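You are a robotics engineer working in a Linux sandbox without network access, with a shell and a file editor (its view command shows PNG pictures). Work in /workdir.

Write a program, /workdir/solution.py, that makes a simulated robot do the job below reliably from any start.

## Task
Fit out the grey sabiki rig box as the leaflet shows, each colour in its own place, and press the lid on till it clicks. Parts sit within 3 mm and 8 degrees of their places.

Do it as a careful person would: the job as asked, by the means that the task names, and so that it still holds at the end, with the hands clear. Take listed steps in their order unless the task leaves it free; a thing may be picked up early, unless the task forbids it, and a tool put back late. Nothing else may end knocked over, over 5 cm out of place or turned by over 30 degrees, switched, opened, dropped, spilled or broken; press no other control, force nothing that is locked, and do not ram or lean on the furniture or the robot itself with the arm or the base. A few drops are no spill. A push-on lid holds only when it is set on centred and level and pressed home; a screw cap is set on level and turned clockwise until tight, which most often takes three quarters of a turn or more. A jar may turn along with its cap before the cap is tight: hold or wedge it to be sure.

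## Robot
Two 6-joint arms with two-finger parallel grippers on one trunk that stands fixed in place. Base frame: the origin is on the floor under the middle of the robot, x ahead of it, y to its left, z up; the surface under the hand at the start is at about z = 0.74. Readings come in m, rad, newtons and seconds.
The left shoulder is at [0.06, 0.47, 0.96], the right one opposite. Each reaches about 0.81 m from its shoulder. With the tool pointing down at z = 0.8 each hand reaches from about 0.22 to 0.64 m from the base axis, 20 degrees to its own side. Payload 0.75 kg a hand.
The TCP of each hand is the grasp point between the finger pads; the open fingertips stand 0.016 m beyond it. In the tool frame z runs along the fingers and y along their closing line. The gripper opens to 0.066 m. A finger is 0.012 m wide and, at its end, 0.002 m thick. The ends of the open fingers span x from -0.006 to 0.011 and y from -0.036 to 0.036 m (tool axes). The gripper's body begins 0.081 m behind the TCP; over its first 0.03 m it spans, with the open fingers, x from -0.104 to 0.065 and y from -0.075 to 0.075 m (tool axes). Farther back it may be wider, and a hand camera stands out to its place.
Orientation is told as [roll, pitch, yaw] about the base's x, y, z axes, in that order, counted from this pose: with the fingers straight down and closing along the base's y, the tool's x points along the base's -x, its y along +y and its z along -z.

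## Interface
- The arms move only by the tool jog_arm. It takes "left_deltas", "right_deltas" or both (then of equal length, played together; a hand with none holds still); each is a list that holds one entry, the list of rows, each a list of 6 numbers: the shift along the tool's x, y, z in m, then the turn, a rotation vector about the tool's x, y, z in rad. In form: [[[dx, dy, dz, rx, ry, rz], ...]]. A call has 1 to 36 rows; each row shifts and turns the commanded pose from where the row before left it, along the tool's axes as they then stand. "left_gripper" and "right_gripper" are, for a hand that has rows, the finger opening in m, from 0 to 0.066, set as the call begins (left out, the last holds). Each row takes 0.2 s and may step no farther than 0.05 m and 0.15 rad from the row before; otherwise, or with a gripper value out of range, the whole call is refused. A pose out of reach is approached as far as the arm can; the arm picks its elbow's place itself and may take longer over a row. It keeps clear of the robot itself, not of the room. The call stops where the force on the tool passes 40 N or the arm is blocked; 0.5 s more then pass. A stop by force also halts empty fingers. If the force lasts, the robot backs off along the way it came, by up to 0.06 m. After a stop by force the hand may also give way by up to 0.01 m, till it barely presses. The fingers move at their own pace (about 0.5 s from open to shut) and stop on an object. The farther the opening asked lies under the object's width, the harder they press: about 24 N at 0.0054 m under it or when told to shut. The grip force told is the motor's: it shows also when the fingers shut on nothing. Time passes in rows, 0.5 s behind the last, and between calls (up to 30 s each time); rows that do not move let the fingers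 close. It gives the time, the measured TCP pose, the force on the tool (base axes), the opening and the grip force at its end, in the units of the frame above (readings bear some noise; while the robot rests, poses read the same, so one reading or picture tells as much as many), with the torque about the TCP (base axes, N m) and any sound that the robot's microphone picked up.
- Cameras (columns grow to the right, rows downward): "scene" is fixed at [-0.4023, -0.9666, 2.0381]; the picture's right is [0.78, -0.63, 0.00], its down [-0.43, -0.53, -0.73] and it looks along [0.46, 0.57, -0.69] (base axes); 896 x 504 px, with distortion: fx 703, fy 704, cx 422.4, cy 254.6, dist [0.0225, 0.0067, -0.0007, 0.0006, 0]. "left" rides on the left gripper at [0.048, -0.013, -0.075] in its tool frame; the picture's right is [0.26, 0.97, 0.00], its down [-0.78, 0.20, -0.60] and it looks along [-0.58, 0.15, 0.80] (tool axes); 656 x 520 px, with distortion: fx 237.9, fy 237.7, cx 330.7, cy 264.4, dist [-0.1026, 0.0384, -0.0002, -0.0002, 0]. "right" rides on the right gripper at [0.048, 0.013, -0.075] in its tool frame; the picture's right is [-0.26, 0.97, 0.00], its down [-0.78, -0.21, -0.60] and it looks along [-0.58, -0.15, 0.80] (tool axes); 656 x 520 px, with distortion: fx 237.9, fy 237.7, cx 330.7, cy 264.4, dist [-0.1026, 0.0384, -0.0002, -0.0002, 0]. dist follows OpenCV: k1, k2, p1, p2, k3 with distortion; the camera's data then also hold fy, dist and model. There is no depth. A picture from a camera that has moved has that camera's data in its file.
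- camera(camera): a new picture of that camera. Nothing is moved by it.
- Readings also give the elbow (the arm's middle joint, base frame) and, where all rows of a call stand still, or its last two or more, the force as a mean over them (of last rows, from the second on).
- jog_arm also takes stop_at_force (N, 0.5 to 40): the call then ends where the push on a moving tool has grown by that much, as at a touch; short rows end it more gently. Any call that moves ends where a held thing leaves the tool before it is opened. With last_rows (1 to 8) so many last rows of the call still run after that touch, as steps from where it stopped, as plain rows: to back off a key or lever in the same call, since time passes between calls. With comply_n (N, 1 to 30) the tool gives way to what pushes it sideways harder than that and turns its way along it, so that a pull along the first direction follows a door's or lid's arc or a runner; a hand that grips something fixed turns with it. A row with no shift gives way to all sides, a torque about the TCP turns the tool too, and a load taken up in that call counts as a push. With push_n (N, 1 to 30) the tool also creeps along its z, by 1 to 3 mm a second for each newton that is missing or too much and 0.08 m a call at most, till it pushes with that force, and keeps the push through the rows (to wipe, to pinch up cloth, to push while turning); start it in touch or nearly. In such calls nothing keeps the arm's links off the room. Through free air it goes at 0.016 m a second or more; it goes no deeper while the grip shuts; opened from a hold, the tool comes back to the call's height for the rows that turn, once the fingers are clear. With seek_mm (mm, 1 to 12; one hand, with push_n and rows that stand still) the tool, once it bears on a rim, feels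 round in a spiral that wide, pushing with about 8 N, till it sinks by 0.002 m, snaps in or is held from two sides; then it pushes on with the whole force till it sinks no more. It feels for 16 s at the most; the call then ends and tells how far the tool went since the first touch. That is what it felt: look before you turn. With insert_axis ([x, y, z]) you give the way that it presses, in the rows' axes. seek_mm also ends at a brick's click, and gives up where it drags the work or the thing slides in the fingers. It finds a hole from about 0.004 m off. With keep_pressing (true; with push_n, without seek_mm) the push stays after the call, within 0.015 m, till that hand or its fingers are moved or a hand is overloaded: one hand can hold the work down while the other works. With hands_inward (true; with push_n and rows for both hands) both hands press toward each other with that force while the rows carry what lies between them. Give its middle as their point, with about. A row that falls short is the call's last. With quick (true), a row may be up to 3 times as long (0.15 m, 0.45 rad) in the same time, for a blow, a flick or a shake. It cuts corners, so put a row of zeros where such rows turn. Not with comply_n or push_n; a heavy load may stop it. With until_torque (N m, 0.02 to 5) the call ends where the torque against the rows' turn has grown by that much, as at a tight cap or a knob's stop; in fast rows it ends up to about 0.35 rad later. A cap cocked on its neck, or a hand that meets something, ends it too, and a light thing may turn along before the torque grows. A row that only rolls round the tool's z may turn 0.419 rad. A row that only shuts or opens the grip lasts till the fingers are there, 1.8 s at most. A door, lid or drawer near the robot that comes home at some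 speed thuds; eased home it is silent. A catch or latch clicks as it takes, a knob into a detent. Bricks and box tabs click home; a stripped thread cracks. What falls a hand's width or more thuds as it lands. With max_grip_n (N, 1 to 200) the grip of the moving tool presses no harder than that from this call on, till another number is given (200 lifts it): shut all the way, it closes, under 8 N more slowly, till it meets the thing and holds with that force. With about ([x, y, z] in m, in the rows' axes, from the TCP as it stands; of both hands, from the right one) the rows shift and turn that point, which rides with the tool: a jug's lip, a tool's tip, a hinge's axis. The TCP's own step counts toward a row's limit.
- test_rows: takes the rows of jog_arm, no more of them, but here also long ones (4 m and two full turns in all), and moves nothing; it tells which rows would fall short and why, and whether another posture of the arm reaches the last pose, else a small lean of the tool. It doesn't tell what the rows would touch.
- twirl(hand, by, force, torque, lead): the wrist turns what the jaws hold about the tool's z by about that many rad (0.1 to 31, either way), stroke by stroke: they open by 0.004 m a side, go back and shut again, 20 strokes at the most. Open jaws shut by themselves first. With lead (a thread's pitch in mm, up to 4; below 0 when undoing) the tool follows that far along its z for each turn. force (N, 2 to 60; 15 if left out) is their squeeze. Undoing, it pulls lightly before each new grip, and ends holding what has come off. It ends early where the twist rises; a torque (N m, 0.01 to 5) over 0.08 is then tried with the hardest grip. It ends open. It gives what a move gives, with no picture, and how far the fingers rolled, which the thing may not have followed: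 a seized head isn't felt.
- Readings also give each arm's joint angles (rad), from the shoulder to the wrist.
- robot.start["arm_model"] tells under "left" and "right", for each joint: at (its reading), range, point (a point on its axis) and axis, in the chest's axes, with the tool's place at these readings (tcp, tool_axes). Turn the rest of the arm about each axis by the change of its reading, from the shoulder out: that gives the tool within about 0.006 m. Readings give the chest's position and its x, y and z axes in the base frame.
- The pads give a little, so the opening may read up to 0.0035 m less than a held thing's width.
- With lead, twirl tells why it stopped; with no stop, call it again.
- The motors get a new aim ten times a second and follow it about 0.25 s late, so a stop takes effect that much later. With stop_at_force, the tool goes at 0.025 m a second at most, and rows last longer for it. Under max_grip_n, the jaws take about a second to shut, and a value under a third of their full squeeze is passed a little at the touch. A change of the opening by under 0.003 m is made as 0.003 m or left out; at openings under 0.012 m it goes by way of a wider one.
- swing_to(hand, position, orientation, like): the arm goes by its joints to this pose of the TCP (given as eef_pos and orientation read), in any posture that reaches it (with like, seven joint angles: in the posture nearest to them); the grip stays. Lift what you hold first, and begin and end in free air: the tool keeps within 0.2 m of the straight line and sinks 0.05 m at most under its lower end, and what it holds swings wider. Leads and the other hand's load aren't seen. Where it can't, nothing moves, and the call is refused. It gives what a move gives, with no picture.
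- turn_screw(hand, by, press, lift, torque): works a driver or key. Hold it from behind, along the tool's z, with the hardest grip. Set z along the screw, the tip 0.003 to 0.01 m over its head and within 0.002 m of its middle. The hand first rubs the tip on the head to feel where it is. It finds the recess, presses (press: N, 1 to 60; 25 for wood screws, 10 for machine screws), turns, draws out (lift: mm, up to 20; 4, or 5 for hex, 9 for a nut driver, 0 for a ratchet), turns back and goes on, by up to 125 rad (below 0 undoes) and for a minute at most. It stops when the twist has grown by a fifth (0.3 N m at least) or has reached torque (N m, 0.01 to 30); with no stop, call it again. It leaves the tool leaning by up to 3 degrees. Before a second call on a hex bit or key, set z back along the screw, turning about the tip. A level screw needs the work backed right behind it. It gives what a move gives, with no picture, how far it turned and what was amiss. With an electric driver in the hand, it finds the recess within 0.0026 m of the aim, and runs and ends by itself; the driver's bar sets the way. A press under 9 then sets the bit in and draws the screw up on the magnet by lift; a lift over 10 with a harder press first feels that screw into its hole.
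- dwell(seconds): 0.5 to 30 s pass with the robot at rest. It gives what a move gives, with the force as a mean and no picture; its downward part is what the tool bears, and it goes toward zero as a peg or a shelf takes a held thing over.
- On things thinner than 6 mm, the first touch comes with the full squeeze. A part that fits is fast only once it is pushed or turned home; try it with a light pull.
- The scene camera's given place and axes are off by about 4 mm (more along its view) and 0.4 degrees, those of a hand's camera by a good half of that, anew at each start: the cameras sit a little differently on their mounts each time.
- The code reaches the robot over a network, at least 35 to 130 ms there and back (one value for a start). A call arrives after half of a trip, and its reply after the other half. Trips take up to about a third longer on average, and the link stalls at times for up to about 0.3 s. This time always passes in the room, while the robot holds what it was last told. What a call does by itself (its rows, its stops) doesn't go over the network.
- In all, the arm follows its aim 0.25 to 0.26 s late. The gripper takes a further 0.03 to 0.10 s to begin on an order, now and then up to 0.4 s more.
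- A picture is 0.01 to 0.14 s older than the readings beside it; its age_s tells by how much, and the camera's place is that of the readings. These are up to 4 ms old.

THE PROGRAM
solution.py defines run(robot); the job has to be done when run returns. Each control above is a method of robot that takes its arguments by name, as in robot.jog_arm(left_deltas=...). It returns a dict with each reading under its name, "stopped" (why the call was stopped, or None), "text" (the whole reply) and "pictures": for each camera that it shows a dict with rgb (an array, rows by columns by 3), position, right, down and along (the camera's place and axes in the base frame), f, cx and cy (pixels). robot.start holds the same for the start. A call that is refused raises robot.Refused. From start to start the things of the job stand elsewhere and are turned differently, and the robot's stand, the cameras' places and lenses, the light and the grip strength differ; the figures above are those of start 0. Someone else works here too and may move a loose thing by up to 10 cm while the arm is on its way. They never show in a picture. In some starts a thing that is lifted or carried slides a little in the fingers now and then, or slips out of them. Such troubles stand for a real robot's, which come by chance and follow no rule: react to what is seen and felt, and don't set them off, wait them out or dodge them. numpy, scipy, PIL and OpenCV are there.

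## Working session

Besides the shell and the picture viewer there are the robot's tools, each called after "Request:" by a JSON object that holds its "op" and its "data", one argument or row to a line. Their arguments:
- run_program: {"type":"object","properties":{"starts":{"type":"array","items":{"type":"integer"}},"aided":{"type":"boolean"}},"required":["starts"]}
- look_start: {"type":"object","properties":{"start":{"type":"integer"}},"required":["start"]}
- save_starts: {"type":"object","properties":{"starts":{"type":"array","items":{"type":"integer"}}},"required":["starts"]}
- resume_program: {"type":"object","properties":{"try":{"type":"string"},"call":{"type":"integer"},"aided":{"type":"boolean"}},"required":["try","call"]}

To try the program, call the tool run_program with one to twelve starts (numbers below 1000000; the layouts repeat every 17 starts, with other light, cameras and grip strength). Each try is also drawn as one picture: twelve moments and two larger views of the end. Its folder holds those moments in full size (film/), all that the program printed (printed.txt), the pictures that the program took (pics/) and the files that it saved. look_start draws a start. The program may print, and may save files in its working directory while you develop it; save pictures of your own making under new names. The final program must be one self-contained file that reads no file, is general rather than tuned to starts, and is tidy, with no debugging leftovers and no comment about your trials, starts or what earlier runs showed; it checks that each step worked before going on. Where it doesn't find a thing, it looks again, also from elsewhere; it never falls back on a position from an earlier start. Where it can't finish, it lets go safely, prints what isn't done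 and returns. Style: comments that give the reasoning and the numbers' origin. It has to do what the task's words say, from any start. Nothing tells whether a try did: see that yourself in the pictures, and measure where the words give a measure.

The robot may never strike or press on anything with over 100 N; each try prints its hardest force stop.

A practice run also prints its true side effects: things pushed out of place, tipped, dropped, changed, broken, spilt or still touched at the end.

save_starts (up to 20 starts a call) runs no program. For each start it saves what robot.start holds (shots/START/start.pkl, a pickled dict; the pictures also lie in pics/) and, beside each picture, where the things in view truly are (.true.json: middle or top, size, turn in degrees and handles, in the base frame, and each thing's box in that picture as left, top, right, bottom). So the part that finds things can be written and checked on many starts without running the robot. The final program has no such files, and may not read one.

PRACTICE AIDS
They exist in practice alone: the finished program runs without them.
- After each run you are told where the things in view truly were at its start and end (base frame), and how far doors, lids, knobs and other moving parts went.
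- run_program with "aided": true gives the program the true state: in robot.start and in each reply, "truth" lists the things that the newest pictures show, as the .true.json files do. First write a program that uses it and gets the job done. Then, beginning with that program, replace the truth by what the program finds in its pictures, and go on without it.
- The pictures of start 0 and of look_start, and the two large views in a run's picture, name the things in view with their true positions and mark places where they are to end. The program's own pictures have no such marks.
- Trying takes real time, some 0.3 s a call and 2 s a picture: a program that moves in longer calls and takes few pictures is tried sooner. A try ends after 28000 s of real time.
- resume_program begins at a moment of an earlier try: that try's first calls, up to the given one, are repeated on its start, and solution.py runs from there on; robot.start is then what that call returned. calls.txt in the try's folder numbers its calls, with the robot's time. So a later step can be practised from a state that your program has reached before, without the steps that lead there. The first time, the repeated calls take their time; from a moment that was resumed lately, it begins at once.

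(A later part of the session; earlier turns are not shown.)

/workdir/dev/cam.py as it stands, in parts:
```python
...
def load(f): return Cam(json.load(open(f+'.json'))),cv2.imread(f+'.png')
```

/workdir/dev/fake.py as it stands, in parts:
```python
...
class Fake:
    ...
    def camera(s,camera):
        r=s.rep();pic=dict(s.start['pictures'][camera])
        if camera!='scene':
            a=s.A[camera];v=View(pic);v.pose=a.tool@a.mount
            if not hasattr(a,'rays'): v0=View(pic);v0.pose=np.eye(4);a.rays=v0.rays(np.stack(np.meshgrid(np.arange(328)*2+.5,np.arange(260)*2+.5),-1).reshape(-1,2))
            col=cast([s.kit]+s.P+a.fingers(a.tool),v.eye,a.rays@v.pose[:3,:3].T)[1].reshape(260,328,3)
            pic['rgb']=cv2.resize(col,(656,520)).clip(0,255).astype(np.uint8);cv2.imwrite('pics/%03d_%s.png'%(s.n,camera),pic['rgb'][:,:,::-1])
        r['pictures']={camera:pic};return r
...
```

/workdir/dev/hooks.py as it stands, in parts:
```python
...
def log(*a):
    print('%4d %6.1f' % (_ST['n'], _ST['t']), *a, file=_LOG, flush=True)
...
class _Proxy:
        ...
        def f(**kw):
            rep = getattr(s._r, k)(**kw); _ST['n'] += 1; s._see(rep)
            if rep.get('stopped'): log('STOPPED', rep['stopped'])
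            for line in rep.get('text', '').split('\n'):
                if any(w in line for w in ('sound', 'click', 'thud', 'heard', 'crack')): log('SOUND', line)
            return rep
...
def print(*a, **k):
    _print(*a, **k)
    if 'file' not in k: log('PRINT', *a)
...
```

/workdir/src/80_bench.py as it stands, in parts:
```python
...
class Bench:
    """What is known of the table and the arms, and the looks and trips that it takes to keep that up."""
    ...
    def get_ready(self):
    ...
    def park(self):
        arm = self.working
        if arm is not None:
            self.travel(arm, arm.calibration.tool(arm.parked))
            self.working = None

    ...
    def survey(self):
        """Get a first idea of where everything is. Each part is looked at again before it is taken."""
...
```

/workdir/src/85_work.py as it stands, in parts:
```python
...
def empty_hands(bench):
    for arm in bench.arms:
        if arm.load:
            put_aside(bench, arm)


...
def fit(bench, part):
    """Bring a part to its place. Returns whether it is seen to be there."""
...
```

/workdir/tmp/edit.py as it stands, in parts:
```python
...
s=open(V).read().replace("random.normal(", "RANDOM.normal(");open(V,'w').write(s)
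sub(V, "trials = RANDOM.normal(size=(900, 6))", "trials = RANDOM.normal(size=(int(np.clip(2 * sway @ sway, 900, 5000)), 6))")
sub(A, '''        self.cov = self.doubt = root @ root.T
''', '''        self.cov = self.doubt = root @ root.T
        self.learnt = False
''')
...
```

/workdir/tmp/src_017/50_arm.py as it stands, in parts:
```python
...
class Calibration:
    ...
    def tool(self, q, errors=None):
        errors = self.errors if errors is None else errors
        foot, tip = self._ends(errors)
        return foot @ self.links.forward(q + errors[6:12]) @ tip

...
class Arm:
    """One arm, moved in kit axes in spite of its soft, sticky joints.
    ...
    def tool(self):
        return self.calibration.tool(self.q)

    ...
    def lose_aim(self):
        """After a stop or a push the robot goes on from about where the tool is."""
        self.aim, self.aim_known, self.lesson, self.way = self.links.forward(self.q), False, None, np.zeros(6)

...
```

```bash
cd /workdir && cat src/85_work.py; cat dev/hooks.py; cat dev/e2.py; cat dev/e5.py; cat dev/ed.py
```

```text
# ------------------------------------------------------------------ taking

def in_place(part):
    if part.pose is None or part.host is not None and part.host.pose is None:
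        return False
    return np.less(part.error(part.pose, part.place), part.tolerance).all()


def clear_of(terrain, tool, opening, height):
    """The tool's pose raised till the fingers stand this high over all that is near them."""
    return raised(tool, max(height - terrain.room(tool[None], finger_points(opening, 0), 5)[0], 0))


def approach(bench, part):
    """Bring open fingers above a grip on the part. Returns the route, the arm and the grip's number."""
    choice = None
    for _ in range(6):
        if part.pose is None and not bench.find(part):
            raise Setback("it is nowhere to be seen")
        route = Route(part, bench.arms, bench.terrain(part))
        choice = route.pick(bench.working, choice)
        if choice is None:
            part.lose(mirage=True)
            raise Setback("the fingers have no room around it")
        arm, grip = choice
        for height in (28, 5):
            planned = part.pose
            goal = planned @ part.grips[grip]
            part.tried = arm, goal
            opening = rate(arm, route.terrain, goal[None], part.widths[grip])[1][0]
            if not opening:
                break
            above = clear_of(bench.terrain(), goal, opening, height)
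            if height > 10:
                bench.travel(arm, above, opening)
            else:
                bench.check(arm, arm.land(above, opening=opening))
            view = bench.look(arm)
            if not bench.see(view, part, (0, 1.5, 2, part.footing), (0, 6, 10, part.footing)):
                bench.find(part, view)
                break
            if part.ambiguous:
                bench.reconsider(view, part)
                part.pose = part.twin_nearest(part.pose, planned)       # so that the grip keeps its number
            distance, angle = part.error(part.pose, planned)
            if distance > height / 2 or angle > height:
                break
            # Wide open fingers need no second look from close by.
            if height < 10 or opening - part.widths[grip] > 9 and distance < 2 and angle < 3:
                return route, arm, grip
    raise Setback("it is never where it was last seen")


def take(bench, part):
    """Shut the fingers on the part and find out how it sits in them. Returns the route and the arm."""
    route, arm, grip = approach(bench, part)
    goal, width, opening = part.pose @ part.grips[grip], part.widths[grip], arm.gap
    above = clear_of(bench.terrain(), goal, opening, 5)
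    bench.check(arm, arm.land(above, then=line(above, goal, 3.5)))
    if arm.miss(goal, TIPS)[1] > 4.5:
        bench.check(arm, arm.shift(raised(above, 10)))
        part.ambiguous = True
        raise Setback("a finger came down on something")
    arm.set_fingers(0, max_grip_n=part.squeeze)
    gap = arm.gap
    if not max(width - 4.5, 0.6) < gap < width + 2.5:
        arm.set_fingers(opening)
        bench.check(arm, arm.shift(raised(above, 10)))
        part.lose(mirage=gap < 0.6)
        raise Setback(f"the fingers shut to {gap:.1f} mm on {width:.1f} mm")

    # Between sides that differ by 2 mm, as the carton's do, the opening decides better than any picture.
    for alike in part.look_alikes(part.pose):
        other = width + 2 * (np.abs(goal[:3, 1] @ alike[:3, :3]) - np.abs(goal[:3, 1] @ part.pose[:3, :3])) @ part.half
        if part.axis is None and abs(other - gap) < abs(width - gap) - 1:
            part.pose, width = alike, other
    planned = inverse(part.pose) @ goal

    # The pads centre the part and square it up; along them it stays as the picture shows it.
    bench.see(bench.look(arm), part, (0, 1, 3, (max(part.footing[0], 1), part.footing[1])))
    slid = inverse(arm.tool) @ part.pose @ planned @ pose(PAD)
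    in_plane = pose(slid[:3, 3] * [1, 0, 1], rotation(rotvec(slid) * Y))
    arm.load = Load(part, in_plane @ pose(-PAD) @ inverse(planned), width, gap)
    return route, arm


# ------------------------------------------------------------------ placing

# Where the camera says a part is lined up and yet it sits on a rim, these shifts (mm) are tried in turn.
GROPING = [step()] * 3 + [step(*(1.3 * level(angle))[:2]) for angle in (0, 180, 90, 270)]


class Slid(Exception):
    """The part has moved so far in the fingers that the plan has to be made anew."""


class Setting:
    """Sets the part that an arm holds into a berth."""

    # How much better a slip has to match: more than chance can gain, or less once the part has failed to go in.
    UNLIKELY, LIKELY = 0.17, 0.08
    ASTRAY = 4.5        # mm; more than any berth's play, so the part has caught on a rim and tips in the fingers

    def __init__(self, bench, arm, route, berth, final):
        self.bench, self.arm, self.route, self.berth = bench, arm, route, berth
        self.load, self.part, self.planned = arm.load, arm.load.part, arm.load.pose
        self.host = self.part.host if final else None
        self.final, self.spare = final, self.part.spare * final
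        self.seat = inverse(self.host.pose) @ berth.pose if self.host else berth.pose

    @property
    def target(self):
        """The berth's pose; a round part keeps the spin that it has."""
        target = self.host.pose @ self.seat if self.host else self.seat
        return self.part.twin_nearest(target, self.arm.tool @ self.load.pose)

    def tool_at(self, offset):
        return nudged(self.target, offset) @ inverse(self.load.pose)

    def miss(self, offset):
        """How far the part's underside is from a step of the way: sideways, and in height."""
        corners = self.part.half * np.array(list(itertools.product((-1, 1), repeat=3)))
        underside = corners[np.argsort(corners @ self.target[2, :3])[:4]]
        return self.arm.miss(self.tool_at(offset), carry(self.load.pose, underside))

    def look(self, margin):
        view = self.bench.look(self.arm)
        self.bench.see_load(self.arm, view, margin)
        if self.host:
            self.bench.see(view, self.host, (0, 0.5, 0.5, LEVEL))
        distance, angle = self.part.error(self.load.pose, self.planned)
        if distance > 6 or angle > 6:
            raise Slid

    def hover(self):
        """Arrive high enough that neither the arm's error nor a slip on the way makes the part touch."""
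        tool = nudged(self.berth.pose, self.berth.way[0] + step(z=13)) @ inverse(self.load.pose)
        room = self.route.terrain.room(tool[None], self.arm.load_points(), 5)[0]
        self.bench.travel(self.arm, raised(tool, max(8 - room, 0)))
        self.look(self.UNLIKELY)

    def line_up(self, margin):
        """Rehearse the way down to just above the rim, so that the arm's sag there is known."""
        entry = self.berth.way[0]
        for _ in range(2):
            self.bench.check(self.arm, self.arm.land(self.tool_at(entry)))
            self.look(margin)
            sideways, height = self.miss(entry)
            if sideways < 1.5 and abs(height) < 2:
                break

    def passes(self, offset):
        """Whether the part has got down to a step of the way, if need be after a light rub on what it met."""
        ceiling = self.berth.ceiling(offset[2]) - offset[2]
        sideways, height = self.miss(offset)
        if height > ceiling and sideways < self.ASTRAY and not self.bench.clicked(self.part):
            touching = offset + step(z=height - 2)
            ring = [self.tool_at(touching + step(*(1.6 * level(angle))[:2])) for angle in range(0, 405, 45)]
            down = line(self.tool_at(touching), self.tool_at(offset + step(z=-2.5)), 2)
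            self.bench.check(self.arm, self.arm.follow(ring + down, sinking=True))
            sideways, height = self.miss(offset)
        return height <= ceiling and (sideways < self.ASTRAY or not self.berth.rims) or self.bench.clicked(self.part)

    def go_in(self, aside):
        arm = self.arm
        way = [offset + aside for offset in self.berth.way]
        tools = [self.tool_at(offset) for offset in way]
        for number in range(1, len(way)):
            path = line(tools[number - 1], tools[number], 1.3 if way[number][2] > min(self.berth.rims, default=0) - 9 else 2.5)
            if self.berth.wag and way[number][2] > 5:
                path = line(tools[number - 1], tools[number], 0.7)
                wags = self.berth.wag * DEG * np.sin(np.arange(len(path))[::-1] * np.pi / 2)
                path = [tool @ turn(wag * Z) for tool, wag in zip(path, wags)]
            self.bench.check(arm, arm.land(tools[0], then=path) if number == 1 else arm.follow(path, sinking=True))
            if not self.passes(way[number]):
                self.bench.check(arm, arm.shift(tools[0], pace=4))
                return False
        return True

    def let_go(self):
        arm, part, bench = self.arm, self.part, self.bench
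        opening = rate(arm, self.route.terrain, self.tool_at(step())[None], self.load.width, self.spare)[1][0]
        opening = max(opening, opening_for(self.load.width, 1.5))
        part.pose, part.footing = self.target, SLOTTED if self.berth.depth else LEVEL
        arm.set_fingers(opening)
        arm.load = None
        bench.check(arm, arm.shift(clear_of(bench.terrain(), arm.tool, opening, 15), pace=4))
        if self.final and not bench.clicked(part):
            confirm(bench, part, bench.look(arm))

    def carry_out(self):
        """Returns whether the part went in."""
        self.hover()
        for number, aside in enumerate(GROPING):
            if number or self.berth.wag:
                self.line_up(self.LIKELY if number else self.UNLIKELY)
            if self.go_in(aside):
                self.let_go()
                return True
        return False


def confirm(bench, part, view):
    """See that a part sits where it was felt to go and not on a rim. In doubt, a second view decides."""
    expected, others = part.pose, bench.around(part)
    guesses = [(0, 1, 1.5, SLOTTED)] + [(height, 1.5, 3, PERCHED) for height in (6, 12, 18)] + [(0, 5, 10, PERCHED)]

    def matches(view):
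        return [fit_at_rest(view, part, raised(expected, height), others, *doubts) for height, *doubts in guesses]

    found = matches(view)
    part.pose = found[0].pose
    if in_place(part) and found[0].score > max(0.4, max(match.score for match in found) - 0.08):
        return
    part.pose = expected
    second = bench.look_at(expected[:3, 3] + (-20, 45 * np.sign(expected[1, 3] - view.eye[1]), 0), 125)
    views, found = ([view, second], found + matches(second)) if second else ([view], found)
    seated = fit_in_stereo(views, part, others, resting(part, 0.7, 1, (part.tolerance[1] / 5, 0.3)))
    best = max((fit_in_stereo(views, Body(part.shape, match.pose), others, spread(3, 4)) for match in found),
               key=lambda match: match.score)
    if max(seated.score, best.score) < part.least_score + 0.05:
        if not bench.find(part, views[-1]):
            part.pose = expected        # it was felt to go all the way down, and it lies nowhere else
    elif best.score > seated.score + 0.1 and best.pose[2, 3] > expected[2, 3] - 1:
        part.pose, part.footing = best.pose, PERCHED


def put_aside(bench, arm):
    """Lay the load on the bare board just as it is held."""
    part, terrain = arm.load.part, bench.terrain()
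    points = np.vstack([arm.load_points(), finger_points(opening_for(arm.load.width, 7), 0), BODY_POINTS])
    tools = np.array([pose(spot_at - (arm.tool @ arm.load.pose)[:3, 3] + 100 * Z) @ arm.tool for spot_at, _ in terrain.free_spots()])
    tools[:, 2, 3] += 2 - terrain.room(tools, points, 5)
    tool = tools[(posture_cost(arm, tools).clip(0, 99) + tools[:, 2, 3] / 10).argmin()]
    bench.travel(arm, tool)
    arm.set_fingers(opening_for(arm.load.width, 7))
    part.pose, arm.load = arm.tool @ arm.load.pose, None
    bench.check(arm, arm.shift(raised(arm.tool, 50)))
    part.lose()


def empty_hands(bench):
    for arm in bench.arms:
        if arm.load:
            put_aside(bench, arm)


def put(bench, arm, route):
    """Set the load in its place, or where it can be taken with a better grip."""
    for _ in range(5):
        choice = route.berth_for(arm)
        if choice is None:
            break
        try:
            if Setting(bench, arm, route, *choice).carry_out():
                return
            route.rule_out(choice[0])
        except Slid:
            continue
    raise Setback("it does not go in as it is held")


def fit(bench, part):
    """Bring a part to its place. Returns whether it is seen to be there."""
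    setbacks = 0
    for _ in range(9):
        if in_place(part) or bench.clicked(part) or setbacks > 4:
            break
        lost_at = part.last
        try:
            empty_hands(bench)
            route, arm = take(bench, part)
            put(bench, arm, route)
        except (Setback, bench.robot.Refused) as setback:
            print(f"{part.name}: {setback}")
            part.grudges += [part.tried] if part.tried else []
            setbacks += 1 + (part.pose is None and part.last is lost_at)      # a vain search of the whole table counts double
    return in_place(part) or bench.clicked(part)


# ------------------------------------------------------------------ the job

def pressing_pose(bench, point):
    """The arm and the tool's pose that set the shut fingertips on a point, leaning no more than the reach asks."""
    tools = products(spins(Z, 24), np.array([turn(lean * DEG * Y) for lean in range(-50, 51, 5)])) @ pose(axes=TOOL_DOWN)
    lower_edge = np.where(tools[:, 2, :1] > 0, (-1.2, 0, 15.7), (8.8, 0, 15.7))
    tools[:, :3, 3] = point - np.einsum("nij,nj->ni", tools[:, :3, :3], lower_edge)
    costs = np.array([rate(arm, bench.terrain(), pose(8 * Z) @ tools, 0)[0] + 0.15 * (arm is not bench.working)
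                      for arm in bench.arms])
    if not np.isfinite(costs.min()):
        raise Setback("the lid's handle is out of reach")
    side, number = np.unravel_index(costs.argmin(), costs.shape)
    return bench.arms[side], tools[number]


def press_home(bench, lid, y):
    """Press on the lid's handle, harder and harder till it clicks. Returns whether the lid is felt to be seated."""
    arm, touching = pressing_pose(bench, carry(lid.place, (0, y, lid.half[2])))
    bench.travel(arm, raised(touching, 15), 0)
    bench.look(arm)
    bench.check(arm, arm.land(raised(touching, -2)))
    seated = True
    # The robot stops a push at 40 N, but only a moment later: the last step gets to about 45 N.
    for force in (10, 15, 20, 25, 30, 34, 37, 50):
        if bench.clicked(lid) or arm.bear_down(force):
            break
        # A seated lid's handle is felt up to 2 mm high; one with a side on the lip, 5 mm.
        sideways, height = arm.miss(touching, TIPS)
        seated = force > 10 or height < 3.5
        if sideways > 12 or not seated:
            break
    bench.check(arm, arm.shift(raised(touching, 25), pace=4))
    return seated


def review(bench, contents):
    """Look over the box from three sides, since a later part may have dragged an earlier one up."""
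    views = list(filter(None, (bench.look_at((-35, y), 125) for y in (75, 0, -75))))
    for part in contents:
        if views and in_place(part):
            match = fit_in_stereo(views, part, bench.around(part), resting(part, 1, 2, SLOTTED))
            if match.count > 60 and match.score < 0.15:
                part.lose()


def do_job(bench):
    """Returns the names of what is not done."""
    bench.get_ready()
    bench.survey()
    *contents, lid = bench.parts
    for _ in range(4):
        for number, part in enumerate(contents):
            if not fit(bench, part):
                return [part.name for part in bench.parts[number:] if not in_place(part)]
        review(bench, contents)
        if not all(map(in_place, contents)):
            continue
        for arm in bench.arms:
            arm.clicked = False
        if fit(bench, lid):
            # In the middle, and if need be toward each end.
            seated = all(bench.clicked(lid) or press_home(bench, lid, y) for y in (0, 25, -25))
            if bench.clicked(lid):
                return []
            if seated:      # it may hold without having been heard, and would then lift the box
                return ["the lid's click"]
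            take(bench, lid)
        empty_hands(bench)      # off with the lid, for another look at what is under it
    return [part.name for part in bench.parts if not in_place(part)]


def run(robot):
    bench = Bench(robot)
    try:
        undone = do_job(bench)
        print("Not done: " + ", ".join(undone) if undone else "The box is fitted out and shut.")
    except (Setback, robot.Refused) as setback:
        print(f"Not done: {setback}")
    for _ in range(3):
        try:
            empty_hands(bench)
            bench.park()
            return
        except (Setback, robot.Refused) as setback:
            print(f"The hands are not clear yet: {setback}")


# ================================================================== development only
import sys, pickle as _pk, time as _tm, traceback as _tb
np.set_printoptions(suppress=True, linewidth=220, precision=2)
_LOG = open('log.txt', 'w'); _REC = {'looks': [], 'sends': []}; _ST = {'n': 0, 't': 0, 'truth': {}, 'bench': None}
def log(*a):
    print('%4d %6.1f' % (_ST['n'], _ST['t']), *a, file=_LOG, flush=True)
def _dump():
    _pk.dump(_REC, open('rec.pkl', 'wb'))
def _fmt(d): return '(%s | %s)' % (' '.join('%.1f' % x for x in d[:3]), ' '.join('%.1f' % x for x in d[3:] / DEG))
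class _Proxy:
    def __init__(s, r):
        s._r = r; s.start = r.start; s.Refused = r.Refused; s._see(r.start)
    def _see(s, rep):
        _ST['t'] = rep.get('t', _ST['t'])
        tr = rep.get('truth') or []
        for t in (tr['things'] if isinstance(tr, dict) else tr):
            _ST['truth'][t['name']] = t
    def __getattr__(s, k):
        def f(**kw):
            rep = getattr(s._r, k)(**kw); _ST['n'] += 1; s._see(rep)
            if rep.get('stopped'): log('STOPPED', rep['stopped'])
            for line in rep.get('text', '').split('\n'):
                if any(w in line for w in ('sound', 'click', 'thud', 'heard', 'crack')): log('SOUND', line)
            return rep
        return f
def _wrap(cls, name, after):
    old = getattr(cls, name) if cls else globals()[name]
    def new(*a, **k):
        r = old(*a, **k); after(r, *a, **k); return r
    if cls: setattr(cls, name, new)
    else: globals()[name] = new
_send = Arm.send
def _send2(s, aims, opening=None, **o):
    q0, a0, t0 = s.q.copy(), s.aim.copy(), _ST['t']
    r = _send(s, aims, opening, **o)
    _REC['sends'].append(dict(n=_ST['n'], side=s.side, q0=q0, a0=a0, aims=np.array(aims), q=s.q.copy(), sag=s.sag.copy(), t0=t0, t=_ST['t'], o=o, opening=opening, load=s.load and s.load.part.name,
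                              reply={k: v for k, v in s.reply.items() if k not in ('pictures', 'truth')}))
    return r
Arm.send = _send2
def _after_follow(r, s, tools, learn=False, **k):
    log('    ' + ('land ' if learn else 'move '), s.side[0], 'at', s.tool[:3, 3].round(1), 'off', _fmt(difference(s.tool, tools[-1])), 'lag', (1e3 * (s.q - s.links.joints(s.aim))).round().astype(int), 'sag', (1e3 * s.sag).round().astype(int), 'F', s.reply[s.side + '_force'], 'gap %.1f' % s.gap)
    _ST['goal'] = tools[-1]
_wrap(Arm, 'follow', _after_follow)
_wrap(Arm, 'set_fingers', lambda r, s, o, **k: log('    fingers', s.side[0], '%.1f -> %.1f' % (o, s.gap), 'N', s.reply[s.side + '_finger_force'], k))
_wrap(Bench, 'travel', lambda r, b, s, goal, *a, **k: log('  travel', s.side[0], goal[:3, 3].round(), 'z', goal[:3, 2], 'q', s.q))
_fc = fit_camera; _FC = []
def fit_camera(*a, **k):
    m = _fc(*a, **k); _FC.append(m.score); return m
_look = Bench.look
def _look2(b, arm):
    T0 = arm.tool; _FC.clear(); v = _look(b, arm); v.score = max(_FC); _ST['bench'] = b
    log('   look', arm.side[0], 'score %.2f' % v.score, '*' * (len(_FC) - 1), 'news', _fmt(difference(arm.tool, T0)), 'off', _fmt(difference(arm.tool, _ST['goal'])))
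    v.rec = dict(n=_ST['n'], side=arm.side, pose=v.pose, tool=arm.tool, gap=arm.gap, load=arm.load and arm.load.part.name, which=arm.load and int(arm.load.part.name == 'short divider' and arm.load.part.berth.pose[1, 3] < 0), in_hand=arm.load and arm.load.pose, score=v.score,
                 parts=[(p.name, p.pose) for p in b.parts], easel=[f.pose for f in b.fixtures[1:]], mount=arm.mount, q=arm.q.copy())
    _REC['looks'].append(v.rec)
    return v
Bench.look = _look2
_fb = fit_body; _FB = []
def fit_body(*a, **k):
    m = _fb(*a, **k); _FB.append('%.2f/%d' % (m.score, m.count)); return m
_see = Bench.see
def _see2(b, v, p, *c, **k):
    P = p.pose; _FB.clear(); r = _see(b, v, p, *c, **k)
    log('   see', p.name, r, *_FB, 'moved', _fmt(difference(p.pose, P)), 'at', p.pose[:3, 3].round(1), p.footing)
    if hasattr(v, 'rec'): v.rec['parts'] = [(p.name, p.pose) for p in b.parts]
    return r
Bench.see = _see2
_sl = Bench.see_load
def _sl2(b, arm, v, m):
    L = arm.load; P = L.seat; _FB.clear(); r = _sl(b, arm, v, m)
    log('   load', m, *_FB, 'SLIPPED' if L.seat is not P else '', 'from grip', _fmt(difference(L.pose, L.gripped)), 'at', (arm.tool @ L.pose)[:3, 3].round(1)); v.rec['in_hand'] = L.pose
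    return r
Bench.see_load = _sl2
_fs = fit_in_stereo
def fit_in_stereo(*a, **k):
    m = _fs(*a, **k); _FB.append('S%.2f' % m.score); return m
_cf = confirm
def confirm(b, p, v):
    P = p.pose; _FB.clear(); _cf(b, p, v)
    log('   confirm', p.name, *_FB[:30], 'moved', p.pose is not None and _fmt(difference(p.pose, P)), p.footing)
    v.rec['parts'] = [(p.name, p.pose) for p in b.parts]
_rv = review
def review(b, c):
    _FB.clear(); _rv(b, c); log('   review', *_FB)
_wrap(Bench, 'fit_mount', lambda r, b, arm: log('mount', arm.side, arm.mount[:3, 3]))
_wrap(Bench, 'sort_winders', lambda r, b, v, w: log('winders', ''.join(p.name[0] for p in sorted([p for p in b.parts if 'winder' in p.name], key=lambda p: p.pose[1, 3])) == 'ybrpgot', [(p.name[:3], int(p.pose[1, 3])) for p in b.parts if 'winder' in p.name]))
_wrap(Route, 'pick', lambda r, s, *a: log(' pick', s.part.name, r and (r[0].side, int(r[1]), float(s.part.widths[r[1]]))))
_wrap(Route, 'berth_for', lambda r, s, *a: log(' berth', r and (r[0].pose[:3, 3].round(1), r[1])))
_wrap(Setting, 'passes', lambda r, s, o, *a, **k: log('   passes', _fmt(o), r, 'part off', _fmt(difference(s.arm.tool @ s.load.pose, s.target))))
def _pp(T): return 'None' if T is None else '%s z%s x%s' % (T[:3, 3].round(1), T[:3, 2].round(2), T[:3, 0].round(2))
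_wrap(None, 'search', lambda r, v, p, o, t, b, h=None: r is not b and log('   search' + ' again' * bool(h), p.name, '%.2f' % r.score, _pp(r.pose), r.footing))
_ta = tell_apart
def tell_apart(v, p, o, w, f):
    _FB.clear(); r = _ta(v, p, o, w, f)
    if len(_FB) > 1 and sys._getframe(1).f_code.co_name != 'search': log('   apart', p.name, *_FB, 'label %.2f' % label_vote(v, p, r.pose), 'turned %.0f' % p.error(r.pose, w)[1])
    return r
_wrap(Arm, 'bear_down', lambda r, s, f: log('    bear', f, s.tool[:3, 3].round(1), 'z', s.tool[:3, 2], 'F', s.force, 'M', s.reply.get(s.side + '_moment'), 'lag', (1e3 * (s.q - s.links.joints(s.aim))).round().astype(int)))
_wrap(Setting, 'go_in', lambda r, s, a: log('  GO_IN', s.part.name, r, 'height', 0, 'final' if s.final else 'relay'))
_wrap(Setting, 'line_up', lambda r, s, m: log('  lined up', 'part off', _fmt(difference(s.arm.tool @ s.load.pose, s.target))))
def _after_fit(r, b, p, *a):
    if _ST.get(id(p)) == id(p.pose): return
    _ST[id(p)] = id(p.pose)
    log('== FIT', p.name, r, None if p.pose is None or p.host is not None and p.host.pose is None else _fmt(difference(p.pose, p.twin_nearest(p.place, p.pose)))); _dump()
_wrap(None, 'fit', _after_fit)
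_print = print
def print(*a, **k):
    _print(*a, **k)
    if 'file' not in k: log('PRINT', *a)
def true_find(b, part, view=None):
    T = _ST['truth']
    if part.name == 'lid': part.pose = pose((-25, -255, 23)); return
    if part.name not in T: raise Setback('no truth')
    ref = _ST['origin']; t = T[part.name]
    R = rotation(Z * (t['yaw'] + 90) * DEG)
    if t['tilt'] > 45: R = rotation(Z * t['yaw'] * DEG) @ rotation(X * np.pi / 2)
    part.pose = pose(1000 * np.array(t['centre']) - ref, R)
_run = run
def run(robot):
    robot = _Proxy(robot)
    key = tuple(robot.start['left_eef_pos']); st = _STARTS.get(key); _ST['start'] = st
    if st is not None: _ST['origin'] = np.array([480 + 50 * (st == 15), 10 - 50 * (st == 0) + 50 * (st in (1, 8, 10, 15)), 758.])
    try:
        globals().get('experiment', _run)(robot)
    except Exception:
        log(_tb.format_exc()); _print(_tb.format_exc()[-600:])
    finally:
        log('END'); _dump()
PLAN={0:['snap carton','lid'],3:['green bead tube','lid'],4:['pink bead tube','lid'],16:['green bead tube','lid'],14:['purple winder','lid'],8:['long divider','lid'],
      9:['short divider','lid'],10:['sinker rack','16 mm sinker','14 mm sinker'],11:['red winder','yellow winder','lid'],12:['snap carton','pink bead tube','lid'],13:['lid'],15:['teal winder','lid']}
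def experiment(robot):
    b=Bench(robot);b.get_ready();b.survey()
    for p in b.parts:
        if p.name in PLAN.get(_ST['start'],[]): fit(b,p)
    if in_place(b.parts[-1]): log('PRESSED',press_home(b,b.parts[-1]))
    b.park()
def experiment(robot):
    b=Bench(robot);b.get_ready();b.survey()
    p=[p for p in b.parts if p.name=='long divider'][0];berth=p.berth
    for i in range(4):
        fit(b,p)
        if i<3:
            p.berth=p.homes[0];fit(b,p);p.berth=berth
    b.park()
def sub(path, old, new, count=1):
    s=open(path).read(); assert old in s, (path, old); open(path,'w').write(s.replace(old,new,count))
def between(path, a, b, new):
    s=open(path).read(); i=s.index(a); j=s.index(b,i) if b else len(s); open(path,'w').write(s[:i]+new+s[j:])
G,V,K,P,A,L,F,B,W=['/workdir/src/'+n+'.py' for n in('10_geom','20_vision','30_kit','40_parts','50_arm','60_plan','70_find','80_bench','85_work')];H='/workdir/dev/hooks.py'
```

```bash
cd /workdir && cat dev/build.py && python3 dev/build.py dev && (time python3 dev/fake.py 5) 2>&1 | tail -8; cat dev/sum.py; cat dev/lib.py; cat dev/show.py
```

```text
import sys,glob,pickle
src=''.join(open(f).read().rstrip('\n')+'\n\n\n' for f in sorted(glob.glob('/workdir/src/*.py'))).rstrip('\n')+'\n'
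if len(sys.argv)>1:
    S={tuple(pickle.load(open(f'/workdir/shots/{i}/start.pkl','rb'))['left_eef_pos']):i for i in range(17)}
    src+=f'\n_STARTS={S!r}\n'+open('/workdir/dev/hooks.py').read()
    for f in sys.argv[2:]: src+='\n'+open(f).read()
open('/workdir/solution.py','w').write(src);compile(src,'solution.py','exec');print(len(src.split('\n')),'lines')
2315 lines
Not done: the lid's click

real	1m47.746s
user	1m30.697s
sys	0m19.699s
# sum.py run: per start and part: failed go-ins, picks, calls
import sys,glob,re,collections
for d in sorted(glob.glob(f'/workdir/runs/{sys.argv[1]}_start*')):
    F=collections.Counter();N=collections.Counter();S=collections.Counter()
    for l in open(d+'/log.txt'):
        m=re.search(r'GO_IN (.*) False',l)
        if m:F[m[1]]+=1
        m=re.search(r'GO_IN (.*) True',l)
        if m:N[m[1]]+=1
        m=re.search(r'confirm (.*?) \d\.\d\d/.* S\d',l)
        if m:S[m[1]]+=1
    sh=lambda k:k.replace(' winder','W').replace(' mm sinker','S').replace(' bead tube','T').replace(' divider','D').replace('sinker ','').replace('snap ','')
    print(d.split('start')[-1],'F:',' '.join(f'{sh(k)}×{v}' for k,v in F.items()),'| re:',' '.join(f'{sh(k)}×{v-1-(k=="short divider")}' for k,v in N.items() if v>1+(k=='short divider')),'| st:',' '.join(map(sh,S)))
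import os
os.environ['OMP_NUM_THREADS']='1';os.environ['OPENBLAS_NUM_THREADS']='1'
import sys,pickle,json,glob,time
for f in sorted(glob.glob('/workdir/src/*.py')): exec(compile(open(f).read(),f,'exec'))
np.set_printoptions(suppress=True,linewidth=200,precision=2)
def draw(view,edges,sc=2,g=0.7,im=None,col=(0,255,0)):
    if im is None: im=(cv2.resize(view.rgb[:,:,::-1]/255,None,fx=sc,fy=sc,interpolation=cv2.INTER_CUBIC).clip(0,1)**g*255).astype(np.uint8)
    for u in view.pixels(edges.points): 
        x,y=np.round((u+.5)*sc-.5).astype(int);im[max(y,0):y+min(sc,2),max(x,0):x+min(sc,2)]=col
    return im
def truth(st):
    seen={}
    for c in ['scene','right','left']:
        for t in json.load(open(f'/workdir/shots/{st}/pics/000_{c}.true.json'))['things']: seen[(t['name'],tuple(t['centre']))]=t
    return list(seen.values())
def origin(st):
    st%=17;return np.array([480+50*(st==15),10-50*(st==0)+50*(st in(1,8,10,15)),758.])
def start(st): return pickle.load(open(f'/workdir/shots/{st}/start.pkl','rb'))
def sheet(ims,cols,out='/workdir/tmp/a.png'):
    h=max(i.shape[0] for i in ims);w=max(i.shape[1] for i in ims)
    ims=[cv2.copyMakeBorder(i,0,h-i.shape[0],0,w-i.shape[1],0) for i in ims]
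    while len(ims)%cols: ims.append(np.zeros_like(ims[0]))
    cv2.imwrite(out,np.vstack([np.hstack(ims[i:i+cols]) for i in range(0,len(ims),cols)]))
def offline(run,st,n=-1):
    """A bench in the recorded state of a look, with ideal calibration."""
    class R: pass
    r=R();r.start=start(st%17);b=Bench(r);rec=pickle.load(open(f'/workdir/runs/{run}_start{st}/rec.pkl','rb'))['looks']
    rec=rec[n] if n<0 else [x for x in rec if x['n']<=n][-1]
    for a in b.arms: a.calibration=Calibration(a.links,pose(origin(st)),a.q)
    b.fixtures+=[Body(EASEL,T) for T in rec['easel']];b.ground=Terrain(b.fixtures)
    for p,(_,T) in zip(b.parts,rec['parts']): p.pose=T
    return b
# show.py run start n[,n..] [scale] [crop]: pictures with the believed edges
exec(open('/workdir/dev/lib.py').read())
def load_view(folder,rec):
    fs=sorted(glob.glob(f'{folder}/pics/*_{rec["side"]}.png'));R=rec
    return fs
def views(folder):
    R=pickle.load(open(folder+'/rec.pkl','rb'))['looks'];out={}
    for side in('left','right'):
        fs=sorted(glob.glob(f'{folder}/pics/*_{side}.png'),key=lambda f:int(f.split('/')[-1].split('_')[0]))[3:]
        for f,r in zip(fs,[r for r in R if r['side']==side]): r['file']=f;out[r['n']]=r
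    return out
def make(r):
    j=json.load(open(r['file'][:-3]+'json'));j['rgb']=cv2.imread(r['file'])[:,:,::-1];v=View(j);v.pose=r['pose']
    parts=[p for g in leaflet_steps() for p in g]
    for p,(n,T) in zip(parts,r['parts']): p.pose=T
    v.load=None
    if r['load']:
        c=[p for p in parts if p.name==r['load']];held=r['tool']@r['in_hand']
        v.load=c[r.get('which') or 0] if len(c)>1 else c[0];v.load.pose=held
    v.fingers=[Body(sh,r['tool']@pose(s*r['gap']/2*Y)) for s,sh in FINGERS.items()];v.hand=v.fingers
    v.parts=parts;v.fix=[Body(kit_shape())]+[Body(EASEL,T) for T in r['easel']];v.rec=r
    return v
if __name__=='__main__' and len(sys.argv)>3:
    V=views(f'/workdir/runs/{sys.argv[1]}_start{sys.argv[2]}');sc=float(sys.argv[4]) if len(sys.argv)>4 else 1
    crop=list(map(int,sys.argv[5].split(','))) if len(sys.argv)>5 else [0,0,656,520];ims=[];plain=len(sys.argv)>6
    for n in map(int,sys.argv[3].split(',')):
        v=make(V[n]);P=[p for p in v.parts if p.pose is not None]
        im=(cv2.resize(v.rgb[:,:,::-1]/255,None,fx=sc,fy=sc,interpolation=cv2.INTER_CUBIC).clip(0,1)**.75*255).astype(np.uint8)
        for bodies,others,col in(() if plain else((v.fix[:1],P,(0,255,0)),(P,v.fix,(255,0,255)))):
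            for u in v.pixels(Edges(v,bodies,others,3000,shun=v.fingers).points): x,y=np.round((u+.5)*sc-.5).astype(int);im[y:y+1+(sc>2.5),x:x+1+(sc>2.5)]=col
        im=im[int(crop[1]*sc):int(crop[3]*sc),int(crop[0]*sc):int(crop[2]*sc)].copy();cv2.putText(im,str(n),(5,18),0,.6,(0,255,255),1);ims.append(im)
    sheet(ims,max(1,min(len(ims),int(1500//ims[0].shape[1]))))
```

```bash
cd /workdir && for f in runs/*/log.txt; do awk -v f=$f '/ pick /{if($4" "$5" "$6!=last){n++};last=$4" "$5" "$6} /slipped out/{print f, "part#",n, $0}' $f; done | cut -c1-140; ls runs | sed 's/_.*//' | uniq -c | tr '\n' ' '
```

```text
runs/011_start13/log.txt part# 5  134  261.7 PRINT 10 mm sinker: it slipped out of the fingers
runs/011_start5/log.txt part# 1   35   79.6 PRINT sinker rack: it slipped out of the fingers
runs/012_start9/log.txt part# 3   75  177.9 PRINT lid: it slipped out of the fingers
runs/013_start106/log.txt part# 9  212  482.8 PRINT snap carton: it slipped out of the fingers
runs/015_start106/log.txt part# 1  212  441.1 PRINT long divider: it slipped out of the fingers
runs/016_start119/log.txt part# 4   87  210.3 PRINT 12 mm sinker: it slipped out of the fingers
runs/016_start133/log.txt part# 20  352  855.8 PRINT lid: it slipped out of the fingers
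runs/016_start134/log.txt part# 1   26   65.5 PRINT sinker rack: it slipped out of the fingers
runs/017_start139/log.txt part# 4   64  170.8 PRINT 12 mm sinker: it slipped out of the fingers
runs/017_start151/log.txt part# 3   49  123.1 PRINT 14 mm sinker: it slipped out of the fingers
runs/017_start152/log.txt part# 9  151  362.5 PRINT snap carton: it slipped out of the fingers
      1 002       1 003       4 004       2 005       2 006       1 007       1 008      12 009       4 010       2 011      12 012      12 013       1 014       5 015      12 016      12 017 
```

```bash
cd /workdir && cat > dev/e6.py <<'EOF'
# practice only: open the fingers during a carry, to rehearse the recovery
_RNG=np.random.default_rng(int(_tm.time()))
_send3=Arm.send
def _truth(name):
    t=_ST['truth'].get(name)
    return 'no truth' if not t else 'TRUE %s at %s tilt %s yaw %s'%(name,(1000*np.array(t['centre'])-_ST['origin']).round(1),t.get('tilt'),t.get('yaw'))
def _send4(s,aims,opening=None,**o):
    if s.load and _ST.get('drop') is s.load.part and len(aims)>16 and any(f.name=='hover' for f in _tb.extract_stack()):
        _ST['drop']=None;k=int(_RNG.integers(7,len(aims)-6));gap=s.gap
        r=_send3(s,aims[:k],opening,**o)
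        if r: return r
        _send3(s,aims[k:k+3],gap+6);_send3(s,[s.aim]*3,0);s.lose_aim()
        log('DROP',s.load.part.name,'row',k,'of',len(aims),'from',(s.tool@s.load.pose)[:3,3].round())
        s.robot.camera(camera='scene');log(_truth(s.load.part.name))
        return 'the held thing left the tool'
    return _send3(s,aims,opening,**o)
Arm.send=_send4
def experiment(robot):
    b=Bench(robot);b.get_ready();b.survey()
    w=[p for p in b.parts if 'winder' in p.name];pick=[w[i] for i in _RNG.choice(7,1)]
    for p in b.parts:
        if 'winder' in p.name and p not in pick or p.name=='lid': continue
        _ST['drop']=p if 'divider' not in p.name else None
        ok=fit(b,p);_ST['drop']=None
        try: empty_hands(b)
        except Setback: pass
        robot.camera(camera='scene');log('RESULT',p.name,ok,_truth(p.name))
        if not ok and p.name=='sinker rack': break
    b.park()
EOF
python3 dev/build.py dev dev/e6.py; python3 - <<'EOF'
import json
t=json.load(open('/workdir/shots/3/pics/000_scene.true.json'))['things']
print(t[0]);print([x['name'] for x in t])
EOF
```

```text
2345 lines
{'name': 'sinker rack', 'centre': [0.318, 0.052, 0.773], 'size': [0.092, 0.03, 0.03], 'yaw': 171.0, 'tilt': 0, 'foot_top_z': [0.758, 0.788], 'box': [394, 298, 429, 331]}
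['sinker rack', 'thinnest pencil sinker', 'thin pencil sinker', 'thick pencil sinker', 'thickest pencil sinker', 'long divider', 'short divider', 'short divider', 'green bead tube', 'pink bead tube', 'snap carton', 'red rig winder', 'orange rig winder', 'yellow rig winder', 'green rig winder', 'teal rig winder']
```

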